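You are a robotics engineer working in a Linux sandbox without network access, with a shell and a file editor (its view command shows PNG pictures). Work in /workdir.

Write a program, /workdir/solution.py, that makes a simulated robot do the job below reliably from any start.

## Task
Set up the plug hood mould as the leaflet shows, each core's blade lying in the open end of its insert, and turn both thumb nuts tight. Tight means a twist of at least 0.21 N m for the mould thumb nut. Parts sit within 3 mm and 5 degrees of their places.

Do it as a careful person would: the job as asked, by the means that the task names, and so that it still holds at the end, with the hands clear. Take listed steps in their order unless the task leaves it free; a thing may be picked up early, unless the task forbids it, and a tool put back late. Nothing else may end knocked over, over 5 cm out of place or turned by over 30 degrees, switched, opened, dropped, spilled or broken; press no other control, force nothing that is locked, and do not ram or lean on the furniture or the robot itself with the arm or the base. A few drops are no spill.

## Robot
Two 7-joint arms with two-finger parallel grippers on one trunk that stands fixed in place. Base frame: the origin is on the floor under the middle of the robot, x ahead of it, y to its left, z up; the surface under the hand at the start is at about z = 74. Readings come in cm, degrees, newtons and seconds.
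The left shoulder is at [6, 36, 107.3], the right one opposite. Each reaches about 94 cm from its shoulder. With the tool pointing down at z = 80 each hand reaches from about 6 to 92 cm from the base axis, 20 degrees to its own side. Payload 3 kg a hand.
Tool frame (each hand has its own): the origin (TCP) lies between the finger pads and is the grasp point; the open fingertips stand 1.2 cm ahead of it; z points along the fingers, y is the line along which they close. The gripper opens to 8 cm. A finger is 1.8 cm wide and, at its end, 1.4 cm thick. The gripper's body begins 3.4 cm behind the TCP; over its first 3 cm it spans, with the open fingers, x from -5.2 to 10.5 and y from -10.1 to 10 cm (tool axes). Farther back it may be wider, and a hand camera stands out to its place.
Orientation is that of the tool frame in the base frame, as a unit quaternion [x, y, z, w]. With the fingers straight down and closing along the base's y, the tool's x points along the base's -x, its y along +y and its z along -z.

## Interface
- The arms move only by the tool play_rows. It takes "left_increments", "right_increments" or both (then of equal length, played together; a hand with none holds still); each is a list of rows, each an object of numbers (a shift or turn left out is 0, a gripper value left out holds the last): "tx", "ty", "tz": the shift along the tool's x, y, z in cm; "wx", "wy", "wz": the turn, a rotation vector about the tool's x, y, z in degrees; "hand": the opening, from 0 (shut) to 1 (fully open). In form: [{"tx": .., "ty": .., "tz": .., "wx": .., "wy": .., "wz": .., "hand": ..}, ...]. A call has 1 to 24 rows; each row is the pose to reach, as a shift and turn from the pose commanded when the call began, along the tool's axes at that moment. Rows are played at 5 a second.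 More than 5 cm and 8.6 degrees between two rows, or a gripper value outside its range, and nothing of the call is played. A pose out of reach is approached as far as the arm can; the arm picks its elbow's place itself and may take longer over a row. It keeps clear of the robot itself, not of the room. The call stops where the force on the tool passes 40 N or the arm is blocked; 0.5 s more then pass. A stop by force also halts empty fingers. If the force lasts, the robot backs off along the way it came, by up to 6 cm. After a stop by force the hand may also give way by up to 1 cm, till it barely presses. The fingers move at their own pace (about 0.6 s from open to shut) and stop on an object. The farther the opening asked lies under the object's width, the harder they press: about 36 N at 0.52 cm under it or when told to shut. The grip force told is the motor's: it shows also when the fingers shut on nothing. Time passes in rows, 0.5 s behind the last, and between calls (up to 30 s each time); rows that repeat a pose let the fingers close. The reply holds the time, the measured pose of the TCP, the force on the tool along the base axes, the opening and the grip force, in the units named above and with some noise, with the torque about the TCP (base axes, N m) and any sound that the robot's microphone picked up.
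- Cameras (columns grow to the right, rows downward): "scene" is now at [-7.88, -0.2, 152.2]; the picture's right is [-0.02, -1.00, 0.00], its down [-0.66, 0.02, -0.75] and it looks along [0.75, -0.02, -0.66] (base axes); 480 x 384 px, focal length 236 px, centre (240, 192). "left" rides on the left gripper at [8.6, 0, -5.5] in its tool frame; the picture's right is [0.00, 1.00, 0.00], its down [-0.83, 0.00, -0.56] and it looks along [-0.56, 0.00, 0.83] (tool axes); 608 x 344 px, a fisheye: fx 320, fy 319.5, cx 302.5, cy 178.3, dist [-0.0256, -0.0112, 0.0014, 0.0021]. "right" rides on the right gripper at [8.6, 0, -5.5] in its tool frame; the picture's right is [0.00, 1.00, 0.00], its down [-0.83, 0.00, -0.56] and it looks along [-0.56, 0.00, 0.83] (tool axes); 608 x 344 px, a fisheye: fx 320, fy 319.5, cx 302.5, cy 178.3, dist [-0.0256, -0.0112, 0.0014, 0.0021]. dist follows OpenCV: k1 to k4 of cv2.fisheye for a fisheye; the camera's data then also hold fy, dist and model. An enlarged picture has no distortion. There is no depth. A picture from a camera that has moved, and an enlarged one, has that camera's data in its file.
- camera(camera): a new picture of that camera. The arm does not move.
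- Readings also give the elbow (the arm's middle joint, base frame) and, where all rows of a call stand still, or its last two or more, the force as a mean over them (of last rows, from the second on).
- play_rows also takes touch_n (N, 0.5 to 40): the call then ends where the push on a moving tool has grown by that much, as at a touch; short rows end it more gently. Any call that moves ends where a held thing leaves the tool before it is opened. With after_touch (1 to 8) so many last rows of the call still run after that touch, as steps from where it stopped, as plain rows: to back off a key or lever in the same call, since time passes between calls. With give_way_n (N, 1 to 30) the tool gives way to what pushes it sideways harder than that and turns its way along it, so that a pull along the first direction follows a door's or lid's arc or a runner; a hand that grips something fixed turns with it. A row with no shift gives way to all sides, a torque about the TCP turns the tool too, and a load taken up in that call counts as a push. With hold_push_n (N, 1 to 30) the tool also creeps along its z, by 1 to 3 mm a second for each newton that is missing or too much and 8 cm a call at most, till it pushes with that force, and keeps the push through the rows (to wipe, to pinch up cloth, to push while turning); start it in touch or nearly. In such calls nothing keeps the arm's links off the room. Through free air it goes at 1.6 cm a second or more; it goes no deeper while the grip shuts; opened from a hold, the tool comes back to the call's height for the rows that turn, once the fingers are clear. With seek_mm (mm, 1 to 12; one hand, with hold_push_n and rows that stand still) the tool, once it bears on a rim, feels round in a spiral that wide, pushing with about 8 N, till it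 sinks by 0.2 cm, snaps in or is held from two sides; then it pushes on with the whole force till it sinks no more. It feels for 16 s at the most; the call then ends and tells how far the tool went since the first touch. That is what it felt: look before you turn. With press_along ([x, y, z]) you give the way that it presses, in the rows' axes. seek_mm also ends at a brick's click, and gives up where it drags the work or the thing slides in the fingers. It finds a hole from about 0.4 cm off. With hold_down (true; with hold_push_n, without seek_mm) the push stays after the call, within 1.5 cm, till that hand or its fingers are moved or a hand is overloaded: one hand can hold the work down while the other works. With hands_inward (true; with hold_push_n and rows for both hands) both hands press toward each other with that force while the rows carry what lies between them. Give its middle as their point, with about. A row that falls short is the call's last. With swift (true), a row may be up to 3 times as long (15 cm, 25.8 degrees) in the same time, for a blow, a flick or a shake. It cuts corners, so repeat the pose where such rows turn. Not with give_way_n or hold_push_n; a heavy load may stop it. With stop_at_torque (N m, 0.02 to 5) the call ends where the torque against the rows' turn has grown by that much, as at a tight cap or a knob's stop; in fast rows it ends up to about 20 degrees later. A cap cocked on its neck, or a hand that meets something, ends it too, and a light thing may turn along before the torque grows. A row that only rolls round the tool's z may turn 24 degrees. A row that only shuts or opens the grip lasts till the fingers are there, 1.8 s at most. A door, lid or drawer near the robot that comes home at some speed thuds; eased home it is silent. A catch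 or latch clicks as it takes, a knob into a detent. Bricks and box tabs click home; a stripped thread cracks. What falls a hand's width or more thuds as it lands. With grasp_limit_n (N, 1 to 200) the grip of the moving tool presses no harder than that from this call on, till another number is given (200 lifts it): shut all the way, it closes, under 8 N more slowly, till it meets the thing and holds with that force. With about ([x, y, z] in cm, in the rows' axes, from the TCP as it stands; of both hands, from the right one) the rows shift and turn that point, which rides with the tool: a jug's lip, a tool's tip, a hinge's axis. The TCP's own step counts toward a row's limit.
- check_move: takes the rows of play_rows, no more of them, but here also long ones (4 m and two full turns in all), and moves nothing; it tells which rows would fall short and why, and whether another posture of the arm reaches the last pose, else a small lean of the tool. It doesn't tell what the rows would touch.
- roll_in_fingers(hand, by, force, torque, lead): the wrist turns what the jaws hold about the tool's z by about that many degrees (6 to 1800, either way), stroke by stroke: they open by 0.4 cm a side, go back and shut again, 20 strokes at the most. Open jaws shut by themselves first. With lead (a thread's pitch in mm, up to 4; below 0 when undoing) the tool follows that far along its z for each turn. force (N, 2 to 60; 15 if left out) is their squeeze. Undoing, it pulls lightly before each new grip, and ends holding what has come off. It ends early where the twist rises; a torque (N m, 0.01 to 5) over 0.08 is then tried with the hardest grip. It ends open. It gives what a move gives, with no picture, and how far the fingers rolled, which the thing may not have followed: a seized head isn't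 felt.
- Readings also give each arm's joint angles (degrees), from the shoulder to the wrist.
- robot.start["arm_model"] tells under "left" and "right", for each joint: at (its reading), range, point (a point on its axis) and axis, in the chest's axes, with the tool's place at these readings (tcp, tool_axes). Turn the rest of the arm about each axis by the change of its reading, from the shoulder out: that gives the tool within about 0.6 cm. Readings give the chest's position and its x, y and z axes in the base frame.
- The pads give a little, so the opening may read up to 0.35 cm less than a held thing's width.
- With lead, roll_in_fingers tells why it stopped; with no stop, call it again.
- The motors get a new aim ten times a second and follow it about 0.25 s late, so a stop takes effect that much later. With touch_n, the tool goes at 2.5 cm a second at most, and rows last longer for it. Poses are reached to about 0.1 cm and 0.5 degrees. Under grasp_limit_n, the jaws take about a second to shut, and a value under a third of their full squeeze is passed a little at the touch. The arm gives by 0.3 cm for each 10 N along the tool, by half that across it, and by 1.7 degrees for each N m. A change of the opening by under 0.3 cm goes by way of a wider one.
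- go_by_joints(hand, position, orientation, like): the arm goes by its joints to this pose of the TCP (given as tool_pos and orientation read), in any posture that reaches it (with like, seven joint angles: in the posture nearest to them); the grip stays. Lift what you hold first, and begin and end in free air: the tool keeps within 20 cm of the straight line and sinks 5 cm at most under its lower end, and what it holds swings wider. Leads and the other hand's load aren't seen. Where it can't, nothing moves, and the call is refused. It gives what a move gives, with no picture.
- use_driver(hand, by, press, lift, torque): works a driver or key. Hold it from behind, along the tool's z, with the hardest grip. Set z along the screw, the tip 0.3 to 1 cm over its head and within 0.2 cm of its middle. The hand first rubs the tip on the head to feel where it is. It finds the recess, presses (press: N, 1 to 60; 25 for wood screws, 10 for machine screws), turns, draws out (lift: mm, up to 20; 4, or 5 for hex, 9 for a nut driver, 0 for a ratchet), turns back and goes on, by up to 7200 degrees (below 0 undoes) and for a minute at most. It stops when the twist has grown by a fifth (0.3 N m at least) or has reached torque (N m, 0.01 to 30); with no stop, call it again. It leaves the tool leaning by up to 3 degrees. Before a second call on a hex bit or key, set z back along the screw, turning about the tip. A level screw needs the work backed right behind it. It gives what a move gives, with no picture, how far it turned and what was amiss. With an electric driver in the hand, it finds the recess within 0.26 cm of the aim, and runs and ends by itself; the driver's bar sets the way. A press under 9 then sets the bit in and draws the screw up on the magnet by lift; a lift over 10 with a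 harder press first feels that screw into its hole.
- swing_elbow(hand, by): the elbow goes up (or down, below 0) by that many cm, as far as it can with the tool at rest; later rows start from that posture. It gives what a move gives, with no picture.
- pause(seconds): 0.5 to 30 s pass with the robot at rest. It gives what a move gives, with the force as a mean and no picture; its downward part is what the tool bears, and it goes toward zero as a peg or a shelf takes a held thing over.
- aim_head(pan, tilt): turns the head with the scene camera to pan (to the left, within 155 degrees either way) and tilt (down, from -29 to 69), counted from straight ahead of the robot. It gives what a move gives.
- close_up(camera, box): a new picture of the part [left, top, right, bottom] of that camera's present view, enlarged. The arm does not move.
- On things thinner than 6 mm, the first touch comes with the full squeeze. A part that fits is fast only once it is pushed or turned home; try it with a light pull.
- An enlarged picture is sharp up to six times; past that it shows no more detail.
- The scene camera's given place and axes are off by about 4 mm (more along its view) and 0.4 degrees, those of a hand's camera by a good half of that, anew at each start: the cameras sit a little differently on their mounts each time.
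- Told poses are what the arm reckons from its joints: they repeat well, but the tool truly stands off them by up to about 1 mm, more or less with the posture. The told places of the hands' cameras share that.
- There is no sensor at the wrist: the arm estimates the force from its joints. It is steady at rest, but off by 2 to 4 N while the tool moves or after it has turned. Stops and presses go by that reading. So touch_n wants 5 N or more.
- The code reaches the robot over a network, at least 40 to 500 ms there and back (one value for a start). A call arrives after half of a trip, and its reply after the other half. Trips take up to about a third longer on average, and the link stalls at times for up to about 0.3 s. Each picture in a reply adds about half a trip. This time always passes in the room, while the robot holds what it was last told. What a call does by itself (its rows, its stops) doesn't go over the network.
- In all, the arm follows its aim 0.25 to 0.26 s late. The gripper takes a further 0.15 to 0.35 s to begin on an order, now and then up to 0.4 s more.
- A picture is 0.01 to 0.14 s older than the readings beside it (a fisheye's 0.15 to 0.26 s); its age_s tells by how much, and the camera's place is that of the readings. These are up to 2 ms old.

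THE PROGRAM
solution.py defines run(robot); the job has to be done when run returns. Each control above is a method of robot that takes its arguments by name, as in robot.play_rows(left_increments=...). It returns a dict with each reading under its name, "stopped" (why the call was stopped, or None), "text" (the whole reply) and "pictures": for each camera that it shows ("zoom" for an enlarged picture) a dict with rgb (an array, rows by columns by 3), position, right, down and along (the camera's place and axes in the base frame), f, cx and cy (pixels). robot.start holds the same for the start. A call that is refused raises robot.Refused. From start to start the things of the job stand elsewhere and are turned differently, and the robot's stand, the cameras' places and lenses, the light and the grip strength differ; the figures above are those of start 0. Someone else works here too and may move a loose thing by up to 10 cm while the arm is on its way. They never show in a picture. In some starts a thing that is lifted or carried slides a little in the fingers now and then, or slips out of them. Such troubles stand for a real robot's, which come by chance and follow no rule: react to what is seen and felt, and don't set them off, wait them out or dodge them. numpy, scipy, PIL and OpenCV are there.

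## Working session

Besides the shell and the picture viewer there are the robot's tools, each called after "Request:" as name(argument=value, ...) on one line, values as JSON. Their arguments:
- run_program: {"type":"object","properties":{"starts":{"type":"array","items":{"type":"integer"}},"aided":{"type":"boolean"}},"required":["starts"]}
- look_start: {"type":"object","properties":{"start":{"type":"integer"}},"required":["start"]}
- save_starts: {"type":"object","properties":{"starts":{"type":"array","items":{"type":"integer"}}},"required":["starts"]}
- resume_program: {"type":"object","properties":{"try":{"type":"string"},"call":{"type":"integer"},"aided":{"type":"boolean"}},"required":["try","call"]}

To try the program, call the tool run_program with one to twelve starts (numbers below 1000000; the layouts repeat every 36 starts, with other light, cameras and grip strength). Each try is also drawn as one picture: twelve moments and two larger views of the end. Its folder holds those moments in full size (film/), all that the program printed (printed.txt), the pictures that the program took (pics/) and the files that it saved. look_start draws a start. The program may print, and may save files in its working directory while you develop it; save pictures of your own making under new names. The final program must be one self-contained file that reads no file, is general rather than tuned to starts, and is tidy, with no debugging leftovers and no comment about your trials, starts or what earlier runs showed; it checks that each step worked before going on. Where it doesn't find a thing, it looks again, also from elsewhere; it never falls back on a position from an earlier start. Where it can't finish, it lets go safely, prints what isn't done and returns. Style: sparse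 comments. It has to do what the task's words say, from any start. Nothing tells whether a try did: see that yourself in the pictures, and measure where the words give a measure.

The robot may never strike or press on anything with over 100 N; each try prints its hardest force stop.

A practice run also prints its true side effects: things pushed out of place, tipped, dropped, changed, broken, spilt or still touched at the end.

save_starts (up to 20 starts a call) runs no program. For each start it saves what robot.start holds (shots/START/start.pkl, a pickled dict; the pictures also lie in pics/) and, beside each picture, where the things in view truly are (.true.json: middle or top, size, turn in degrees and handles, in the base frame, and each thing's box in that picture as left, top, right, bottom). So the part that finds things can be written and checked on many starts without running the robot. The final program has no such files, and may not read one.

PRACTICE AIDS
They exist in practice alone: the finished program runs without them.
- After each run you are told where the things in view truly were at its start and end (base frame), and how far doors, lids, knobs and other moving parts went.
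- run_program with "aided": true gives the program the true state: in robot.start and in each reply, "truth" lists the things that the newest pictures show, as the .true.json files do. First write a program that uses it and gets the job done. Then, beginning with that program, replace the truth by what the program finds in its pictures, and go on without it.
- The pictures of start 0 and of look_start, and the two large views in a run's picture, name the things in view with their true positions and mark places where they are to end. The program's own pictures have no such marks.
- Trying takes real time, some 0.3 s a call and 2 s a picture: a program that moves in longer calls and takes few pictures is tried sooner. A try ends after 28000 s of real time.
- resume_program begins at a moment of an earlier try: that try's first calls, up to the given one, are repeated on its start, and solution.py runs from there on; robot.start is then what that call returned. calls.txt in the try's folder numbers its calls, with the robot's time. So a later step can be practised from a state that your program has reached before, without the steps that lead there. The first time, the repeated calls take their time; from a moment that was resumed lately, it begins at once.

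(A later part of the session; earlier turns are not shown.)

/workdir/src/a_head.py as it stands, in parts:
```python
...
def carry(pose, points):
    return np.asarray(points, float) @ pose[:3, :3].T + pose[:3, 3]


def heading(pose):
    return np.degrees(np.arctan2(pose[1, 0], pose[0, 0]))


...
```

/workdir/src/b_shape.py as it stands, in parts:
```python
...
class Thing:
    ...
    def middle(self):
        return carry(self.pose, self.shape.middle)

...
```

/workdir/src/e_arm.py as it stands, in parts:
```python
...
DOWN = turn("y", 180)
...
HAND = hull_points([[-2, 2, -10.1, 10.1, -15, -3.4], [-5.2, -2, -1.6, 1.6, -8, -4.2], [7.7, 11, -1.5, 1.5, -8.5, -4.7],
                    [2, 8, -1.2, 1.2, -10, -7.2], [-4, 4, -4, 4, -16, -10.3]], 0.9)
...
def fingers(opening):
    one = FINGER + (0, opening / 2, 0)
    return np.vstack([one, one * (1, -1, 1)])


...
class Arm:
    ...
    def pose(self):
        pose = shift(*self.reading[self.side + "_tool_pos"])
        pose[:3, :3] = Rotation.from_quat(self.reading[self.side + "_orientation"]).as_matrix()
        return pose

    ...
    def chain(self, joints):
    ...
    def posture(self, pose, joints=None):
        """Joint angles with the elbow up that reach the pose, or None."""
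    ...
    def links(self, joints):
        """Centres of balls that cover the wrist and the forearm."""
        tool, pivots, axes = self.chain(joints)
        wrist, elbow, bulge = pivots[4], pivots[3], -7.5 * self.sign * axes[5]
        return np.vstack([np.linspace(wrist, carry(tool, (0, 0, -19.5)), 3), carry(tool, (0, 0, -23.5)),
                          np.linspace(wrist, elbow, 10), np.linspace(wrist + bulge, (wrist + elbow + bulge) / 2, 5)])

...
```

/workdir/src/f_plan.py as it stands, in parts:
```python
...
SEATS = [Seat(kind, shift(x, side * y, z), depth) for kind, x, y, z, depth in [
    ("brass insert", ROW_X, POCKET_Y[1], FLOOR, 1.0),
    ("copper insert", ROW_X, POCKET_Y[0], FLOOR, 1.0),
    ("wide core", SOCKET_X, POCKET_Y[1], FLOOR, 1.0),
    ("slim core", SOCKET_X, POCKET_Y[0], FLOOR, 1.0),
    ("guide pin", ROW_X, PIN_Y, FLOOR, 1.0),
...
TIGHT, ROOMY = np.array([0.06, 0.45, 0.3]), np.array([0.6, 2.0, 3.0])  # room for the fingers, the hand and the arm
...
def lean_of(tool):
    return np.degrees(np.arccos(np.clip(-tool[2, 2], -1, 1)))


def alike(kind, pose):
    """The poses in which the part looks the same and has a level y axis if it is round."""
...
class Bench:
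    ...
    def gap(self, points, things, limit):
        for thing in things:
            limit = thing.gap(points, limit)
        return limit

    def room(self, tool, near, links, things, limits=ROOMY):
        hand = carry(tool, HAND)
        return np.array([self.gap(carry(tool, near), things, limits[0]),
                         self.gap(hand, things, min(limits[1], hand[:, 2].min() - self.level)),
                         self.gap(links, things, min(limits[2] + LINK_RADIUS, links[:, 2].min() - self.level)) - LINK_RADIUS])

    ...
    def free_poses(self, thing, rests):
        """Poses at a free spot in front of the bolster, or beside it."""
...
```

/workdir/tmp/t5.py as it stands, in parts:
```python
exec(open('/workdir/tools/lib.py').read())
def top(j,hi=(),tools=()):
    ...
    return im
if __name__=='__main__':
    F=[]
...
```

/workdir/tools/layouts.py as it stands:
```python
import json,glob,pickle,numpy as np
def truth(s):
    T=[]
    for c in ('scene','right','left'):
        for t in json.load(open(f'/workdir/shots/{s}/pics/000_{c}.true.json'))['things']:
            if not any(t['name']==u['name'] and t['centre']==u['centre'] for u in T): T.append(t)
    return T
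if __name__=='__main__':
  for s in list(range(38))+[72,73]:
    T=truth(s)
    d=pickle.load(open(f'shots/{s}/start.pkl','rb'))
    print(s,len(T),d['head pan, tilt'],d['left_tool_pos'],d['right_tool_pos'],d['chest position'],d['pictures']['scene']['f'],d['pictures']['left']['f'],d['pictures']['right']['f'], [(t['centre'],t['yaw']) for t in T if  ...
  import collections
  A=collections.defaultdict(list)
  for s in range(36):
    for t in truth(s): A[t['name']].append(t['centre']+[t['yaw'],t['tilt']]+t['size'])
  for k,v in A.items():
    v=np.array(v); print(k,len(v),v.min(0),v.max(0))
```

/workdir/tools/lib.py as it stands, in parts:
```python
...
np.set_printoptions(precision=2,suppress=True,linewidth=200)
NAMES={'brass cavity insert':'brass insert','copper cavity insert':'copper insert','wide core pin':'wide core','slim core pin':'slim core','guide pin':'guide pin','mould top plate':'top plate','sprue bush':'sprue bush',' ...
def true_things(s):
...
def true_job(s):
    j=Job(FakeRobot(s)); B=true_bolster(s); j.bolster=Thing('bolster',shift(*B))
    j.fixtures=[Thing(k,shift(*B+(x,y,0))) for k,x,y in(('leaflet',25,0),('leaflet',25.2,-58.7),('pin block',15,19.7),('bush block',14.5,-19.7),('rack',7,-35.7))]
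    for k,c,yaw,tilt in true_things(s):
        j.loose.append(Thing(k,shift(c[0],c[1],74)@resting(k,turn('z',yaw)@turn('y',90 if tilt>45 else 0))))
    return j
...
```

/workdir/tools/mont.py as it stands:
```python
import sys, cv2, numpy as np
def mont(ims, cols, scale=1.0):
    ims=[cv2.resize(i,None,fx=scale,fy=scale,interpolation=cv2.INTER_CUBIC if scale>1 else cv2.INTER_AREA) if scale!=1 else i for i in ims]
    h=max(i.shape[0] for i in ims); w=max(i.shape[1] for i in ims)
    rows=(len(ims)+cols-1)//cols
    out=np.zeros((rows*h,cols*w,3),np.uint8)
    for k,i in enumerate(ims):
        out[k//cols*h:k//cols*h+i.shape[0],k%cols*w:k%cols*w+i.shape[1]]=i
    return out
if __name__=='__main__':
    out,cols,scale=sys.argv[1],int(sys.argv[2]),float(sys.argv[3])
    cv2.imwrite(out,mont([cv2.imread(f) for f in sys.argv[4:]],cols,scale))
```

View /workdir/tmp/a.png

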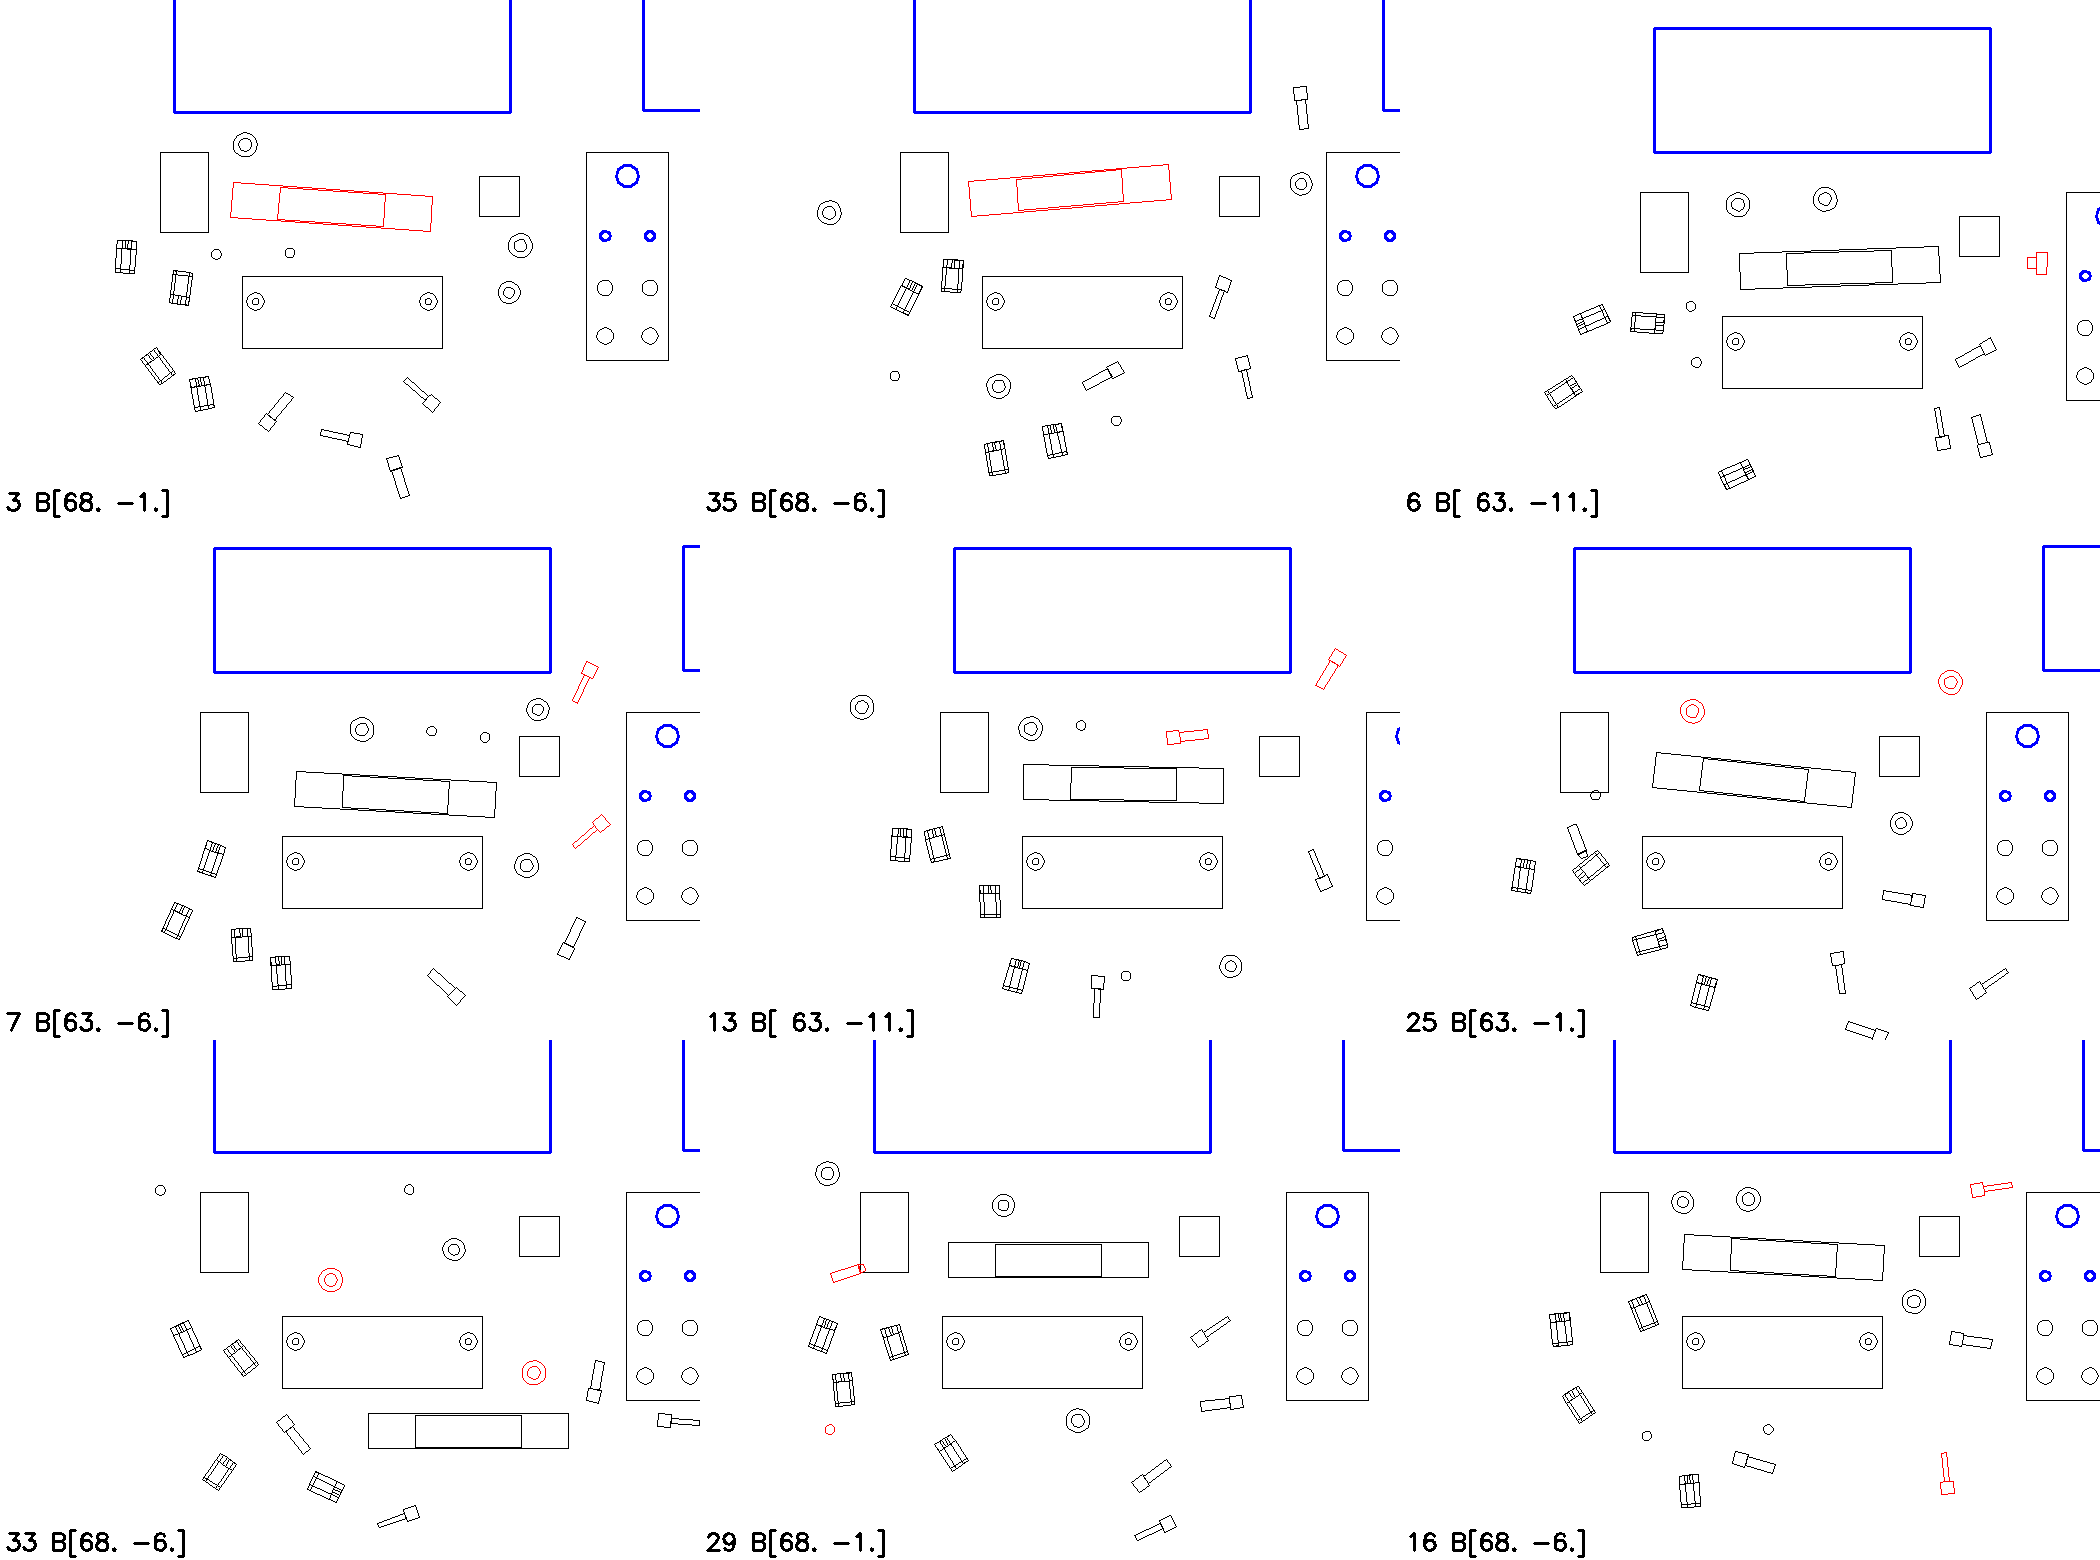

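```bash
cd /workdir && cat > tmp/why.py <<'E'
exec(open('/workdir/tools/lib.py').read())
def why(j,arm,tool,part,opening,others):
    q=arm.posture(tool)
    if q is None:
        return 'far' if np.linalg.norm(tool[:3,3]-20.7*tool[:3,2]-arm.pivots[0])>79 else 'ik'
    tips=carry(tool,fingers(opening))
    if tips[:,2].min()<j.level+.12: return 'table'
    if part.gap(np.vstack([tips,carry(tool,HAND)]),.2)<.12: return 'part'
    for o in others:
        r=j.room(tool,fingers(opening),arm.links(q),[o])
        if (r<=TIGHT).any(): return o.kind+':'+'fha'[np.argmax(r<=TIGHT)]
    return 'OK'
def case(s,k,xy):
    j=true_job(s); i=[x.kind for x in SEATS].index(k); j.done=SEATS[:i]
    j.loose=[t for t in j.loose if t.kind not in [x.kind for x in j.done]]
    t=min((t for t in j.loose if t.kind==k),key=lambda t:np.linalg.norm(t.middle[:2]-xy)); return j,t,SEATS[i]
CASES=[(16,'thumb nut',(87,-2)),(28,'thumb nut',(88,4)),(25,'thumb nut',(87,-27)),(33,'thumb nut',(77,0)),(25,'guide pin',(67,19)),(29,'guide pin',(78,23)),(6,'sprue bush',(0,0)),(7,'slim core',(86,-31)),(13,'wide core',(88,-37)),(35,'wide core',(93,-33)),(16,'slim core',(88,-32)),(23,'slim core',(86,-26)),(1,'wide core',(83,-26))]
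if __name__=='__main__':
  a=true_job(0).arms[1]; print(np.degrees(a.low),np.degrees(a.high))
  for e in (20,25,30,35,41,50,60): print(e,np.linalg.norm(a.chain(np.radians([0,30,0,e,0,40,0]))[1][4]-a.pivots[0]).round(1),end='; ')
  print(); print(a.pivots,a.tool[:3,3])
  for s,k,xy in CASES:
    j,t,seat=case(s,k,xy); others=j.standing+[u for u in j.loose if u is not t]; C=Counter(); D=Counter(); T=j.free_poses(t,[('x',0)]); ok=[]
    for h in j.holds[k]:
        for p in alike(k,t.pose):
            tool=p@h.pose@h.slant
            if lean_of(tool)<72 and abs(tool[2,1])<.45:
                for a in j.arms:
                    w=why(j,a,tool,t,h.width+.8,others); C[w]+=1
                    if w=='OK':
                        ok.append((round(heading(tool@DOWN)),round(lean_of(tool))))
                        if len(ok)<12:
                          for e in T:
                            D['lean' if lean_of(e@h.pose)>=72 else why(j,a,e@h.pose,Thing(k,e),h.width+.4,others)]+=1
    print(s,k,dict(C),dict(D),sorted(set(ok))[:12])
E
OMP_NUM_THREADS=1 python3 tmp/why.py
```

```text
[-159.  -94. -159.   41. -159.  -28. -204.] [159.  94. 159. 169. 159. 174. 114.]
20 71.8; 25 71.9; 30 71.9; 35 71.8; 41 71.4; 50 70.5; 60 69.0; 
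[[  6.01 -36.01 107.28]
 [  6.01 -36.01 107.28]
 [  8.8  -34.74 138.73]
 [ 15.97 -30.72 137.93]
 [ 46.8  -13.32 120.92]
 [ 46.8  -13.32 120.92]
 [ 54.45  -8.98 110.22]] [ 54.44  -8.97 100.24]
16 thumb nut {'ik': 208, 'far': 1914, 'bolster:h': 27, 'slim core:a': 1, 'sprue bush:a': 2, 'bolster:a': 2, 'brass insert:a': 1, 'wide core:a': 1, 'table': 4} {} []
28 thumb nut {'ik': 176, 'far': 1954, 'bolster:h': 21, 'sprue bush:a': 2, 'wide core:a': 2, 'bolster:a': 2, 'table': 3} {} []
25 thumb nut {'far': 1776, 'ik': 72, 'bolster:h': 99, 'rack:h': 56, 'leaflet:h': 41, 'bush block:h': 3, 'rack:a': 14, 'table': 99} {} []
33 thumb nut {'ik': 174, 'far': 1286, 'bolster:f': 91, 'bolster:h': 273, 'top plate:h': 57, 'guide pin:h': 20, 'wide core:h': 13, 'slim core:h': 4, 'brass insert:h': 7, 'copper insert:h': 6, 'table': 229} {} []
25 guide pin {'far': 60, 'table': 102, 'ik': 18} {} []
29 guide pin {'table': 52, 'far': 119, 'ik': 9} {} []
6 sprue bush {'far': 210, 'ik': 35, 'OK': 8, 'rack:h': 62, 'bolster:h': 49, 'bush block:h': 7, 'rack:f': 1, 'rack:a': 2, 'table': 46} {'lean': 192} [(-91, 10), (-91, 20)]
7 slim core {'far': 1711, 'leaflet:h': 33, 'rack:h': 29, 'bolster:h': 60, 'part': 88, 'ik': 57, 'bush block:h': 3, 'rack:a': 6, 'table': 113} {} []
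13 wide core {'far': 1761, 'leaflet:h': 45, 'bolster:h': 55, 'part': 84, 'ik': 46, 'rack:h': 12, 'table': 97} {} []
35 wide core {'far': 1986, 'ik': 112, 'rack:h': 1, 'bolster:h': 1} {} []
16 slim core {'far': 1716, 'ik': 94, 'OK': 19, 'rack:a': 2, 'rack:h': 21, 'leaflet:h': 1, 'bolster:a': 2, 'part': 88, 'table': 121, 'bolster:h': 20, 'rack:f': 16} {'ik': 42, 'OK': 116, 'slim core:h': 5, 'guide pin:h': 2} [(-171, 18), (-171, 25), (-171, 33), (-81, 15), (-81, 18), (-81, 25), (-81, 33), (9, 18), (9, 25), (9, 33), (99, 25), (99, 33)]
23 slim core {'far': 1739, 'ik': 74, 'rack:h': 17, 'bolster:h': 56, 'part': 73, 'leaflet:h': 26, 'OK': 2, 'table': 113} {'OK': 24, 'ik': 6} [(47, 18)]
1 wide core {'far': 1611, 'rack:h': 71, 'bush block:h': 11, 'bolster:h': 50, 'part': 115, 'ik': 84, 'leaflet:h': 6, 'wide core:h': 1, 'OK': 3, 'table': 144, 'rack:a': 4} {'ik': 4, 'OK': 39, 'guide pin:h': 2} [(-20, 25), (160, 25), (160, 42)]
```

```bash
cd /workdir && grep -E "aim|short|=====" runs/010_start10/printed.txt | cut -c1-150; grep -B1 -A22 "=====.*wide core@-5.4" runs/010_start10/printed.txt | cut -c1-190; cat runs/010_start10/calls.txt | tail -5 | cut -c1-200
```

```text
#29 ===== brass insert@-5.4 
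#38 aim [ 0.04  0.03  0.02 -0.02  0.02 -0.01 -0.06  0.03 -0.02 -0.06 -0.53 -0.01] 0.579 v038_002_aim.jpg
#40 short -0.069 [-0.07 -0.04 -0.07] 
#42 ===== brass insert@5.4 
#51 aim [-0.01  0.02  0.01  0.01 -0.05  0.03 -0.05  0.02  0.02  0.05  0.05 -0.03] 0.570 v051_004_aim.jpg
#53 short -0.029 [-0.   -0.02 -0.03] 
#55 ===== copper insert@-1.8 
#64 aim [ 0.02  0.04 -0.01 -0.02  0.   -0.02 -0.06  0.03  0.01  0.02 -0.34 -0.08] 0.608 v064_006_aim.jpg
#66 short -0.060 [-0.01 -0.06 -0.06] 
#68 ===== copper insert@1.8 
#77 aim [ 0.03  0.02  0.03  0.02 -0.04 -0.02 -0.09  0.05  0.02 -0.07 -0.2  -0.02] 0.614 v077_008_aim.jpg
#79 short -0.047 [ 0.02 -0.02 -0.05] 
#81 ===== wide core@-5.4 
#94 aim [-0.03  0.01  0.12 -0.12  0.07  0.01 -0.01 -0.   -0.09 -0.07 -0.04 -0.03] 0.715 v094_010_aim.jpg
#96 short 0.868 [-0.02  0.02  0.87] 
#98 aim [-0.03  0.02  0.08 -0.08  0.07  0.03  0.06 -0.01  0.04  0.    0.02  0.12] 0.705 v098_011_aim.jpg
#100 short -0.010 [ 0.04 -0.02 -0.01] 
#102 ===== wide core@5.4 
#113 aim [-0.08  0.02  0.04 -0.05 -0.09  0.05  0.05  0.01  0.    0.19  0.28  0.2 ] 0.812 v113_013_aim.jpg
#115 short -0.014 [ 0.04  0.01 -0.01] 
#117 ===== slim core@-1.8 
#126 aim [-0.    0.05  0.11 -0.02 -0.54  0.05  0.11 -0.    0.07  0.05  0.09  0.15] 0.628 v126_015_aim.jpg
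#128 short 0.216 [ 0.06 -0.01  0.22] 
#130 ===== slim core@1.8 
#143 aim [-0.04 -0.02  0.06 -0.1  -0.12  0.1   0.07 -0.03  0.13 -0.07  0.01  0.08] 0.799 v143_017_aim.jpg
#145 short 0.022 [ 0.04 -0.01  0.02] 
#147 ===== guide pin@-8.2 
#156 aim [-0.02  0.05  0.06  0.01  0.03  0.03 -0.03 -0.01 -0.03 -0.01 -0.02 -0.  ] 0.617 v156_019_aim.jpg
#158 short -0.048 [ 0.03  0.03 -0.05] 
#160 ===== guide pin@8.2 
#169 aim [-0.07  0.03  0.06 -0.05  0.07  0.16 -0.09 -0.01 -0.02 -0.14 -0.3  -0.  ] 0.705 v169_021_aim.jpg
#171 short -0.028 [-0.02  0.05 -0.03] 
#173 ===== top plate@0.0 
#182 aim [-0.06  0.    0.   -0.    0.01 -0.03 -0.03 -0.01  0.03  0.05 -0.02 -0.1 ] 0.879 v182_023_aim.jpg
#185 short 0.061 [-0.04 -0.01  0.06] 
#187 ===== sprue bush@0.0 
#197 aim [-0.06 -0.01  0.1   0.19 -0.1  -0.1  -0.07  0.06 -0.02 -0.02  0.24  0.  ] 0.752 v197_025_aim.jpg
#199 short -0.046 [ 0.04  0.02 -0.05] 
#201 ===== thumb nut@-10.8 
#210 aim [-0.   -0.01  0.03 -0.08 -0.41  0.49 -0.06  0.   -0.   -0.05  0.23 -0.  ] 0.760 v210_027_aim.jpg
#212 short 0.764 [ 0.06 -0.03  0.76] 
#221 ===== thumb nut@10.8 
    raise Setback(stopped or "the arm fell short")
#81 install copper insert@1.8 -> None (1.1s) 
#81 ===== wide core@-5.4 
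#81 plan wide core[ 54.98 -31.04  75.59] h-136 t0 s0.65 e11.5 wide core@-5.4 -> Move(right c1.30 w1.6 hc0.0 open3.8/2.8 pick y44 l10 end y180 l10) (0.1s) 
#81 plan wide core[ 71.17 -27.89  75.59] h-106 t0 s0.61 e10.8 wide core@-5.4 -> Move(right c1.11 w1.6 hc0.0 open2.4/2.8 pick y74 l0 end y180 l0) (0.1s) 
   .82 play l n20  t189 [43.72, 33.98, 100.05] F [1.8, 0.9, -0.5] w 5.19 0.0 q [-25, -28, 29, 154, 17, 51, -34] 
   .83 play l n10  t192 [36.0, 48.1, 106.03] F [0.8, 0.1, -0.9] w 5.19 0.1 q [-38, -42, 15, 157, 11, 64, -32] 
   .84 play r n20  t198 [69.84, -27.18, 84.04] F [-0.9, 0.2, 1.6] w 5.0 0.2 q [-3, 35, 11, 105, -10, 41, -56] 
   .85 play r n4  t199 [71.64, -26.08, 82.78] F [-0.8, -1.1, 1.4] w 5.0 0.1 q [-2, 39, 12, 100, -11, 42, -59] 
#86 look [wide core[ 71.3  -27.87  75.61] h-106 t0 s0.72 e12.6; wide core[ 71.48 -27.4   75.31] h-104 t165 s0.55 e7.2; wide core[ 71.32 -27.81  75.58] h-106 t180 s0.49 e6.9] v086_009_look.jp
#86 inspect right wide core[ 71.17 -27.89  75.59] h-106 t0 s0.61 e10.8 -> wide core[ 71.3  -27.87  75.61] h-106 t0 s0.72 e12.6 (0.3s) 
#86 plan wide core[ 71.3  -27.87  75.61] h-106 t0 s0.72 e12.6 wide core@-5.4 -> Move(right c0.64 w1.6 hc0.4 open3.8/2.8 pick y74 l0 end y180 l0) (0.1s) 
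   .87 play r n4  t202 [71.84, -26.19, 82.38] F [-0.7, 0.2, 2.0] w 3.8 0.0 q [-2, 40, 12, 100, -11, 42, -59] 
   .88 play r n11 {'touch_n': 9} t205 [71.77, -26.15, 77.25] F [0.4, -1.4, 0.3] w 3.8 0.1 q [-1, 46, 10, 98, -12, 37, -58] 
   .89 play r n2  t206 [71.76, -26.16, 77.25] F [0.5, -0.6, 0.3] w 3.8 0.0 q [-1, 46, 11, 98, -12, 37, -58] 
   .90 play r n1  t208 [71.76, -26.13, 77.25] F [0.7, -0.2, 0.8] w 1.53 35.1 q [-1, 46, 10, 98, -13, 37, -58] 
   .91 play r n5  t210 [71.77, -26.13, 80.27] F [0.1, -0.4, -0.4] w 1.53 34.9 q [-2, 42, 11, 99, -12, 40, -59] 
#91 pick Move(right c0.64 w1.6 hc0.4 open3.8/2.8 pick y74 l0 end y180 l0) -> None (0.0s) 
   .92 play r n20  t214 [60.43, -11.41, 80.52] F [-2.2, -0.6, 1.7] w 1.53 35.0 q [-7, 38, 31, 115, -33, 36, -134] 
   .93 play r n1  t216 [60.44, -11.42, 80.51] F [-1.7, -0.4, 1.4] w 1.53 34.9 q [-7, 38, 32, 115, -33, 36, -134] 
#94 aim [-0.03  0.01  0.12 -0.12  0.07  0.01 -0.01 -0.   -0.09 -0.07 -0.04 -0.03] 0.715 v094_010_aim.jpg
   .95 play r n3  t218 [60.47, -11.46, 80.01] F [-0.2, -0.7, 2.5] w 1.53 35.3 q [-7, 38, 31, 115, -33, 36, -134] 
   .96 play r n13 {'touch_n': 7} t220 [60.38, -11.4, 79.53] F [-0.7, -0.1, -1.8] w 1.53 35.2 q [-7, 39, 31, 115, -34, 35, -133] stopped in row 8 (right hand): the force on the tool changed b
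#96 short 0.868 [-0.02  0.02  0.87] 
   .97 play r n3  t221 [60.37, -11.45, 80.16] F [-1.1, 1.0, -2.3] w 1.53 35.3 q [-7, 38, 31, 115, -33, 36, -134] 
228 963.1 s play_rows
229 964.4 s play_rows
230 965.8 s play_rows
231 967.3 s play_rows
232 968.3 s play_rows
```

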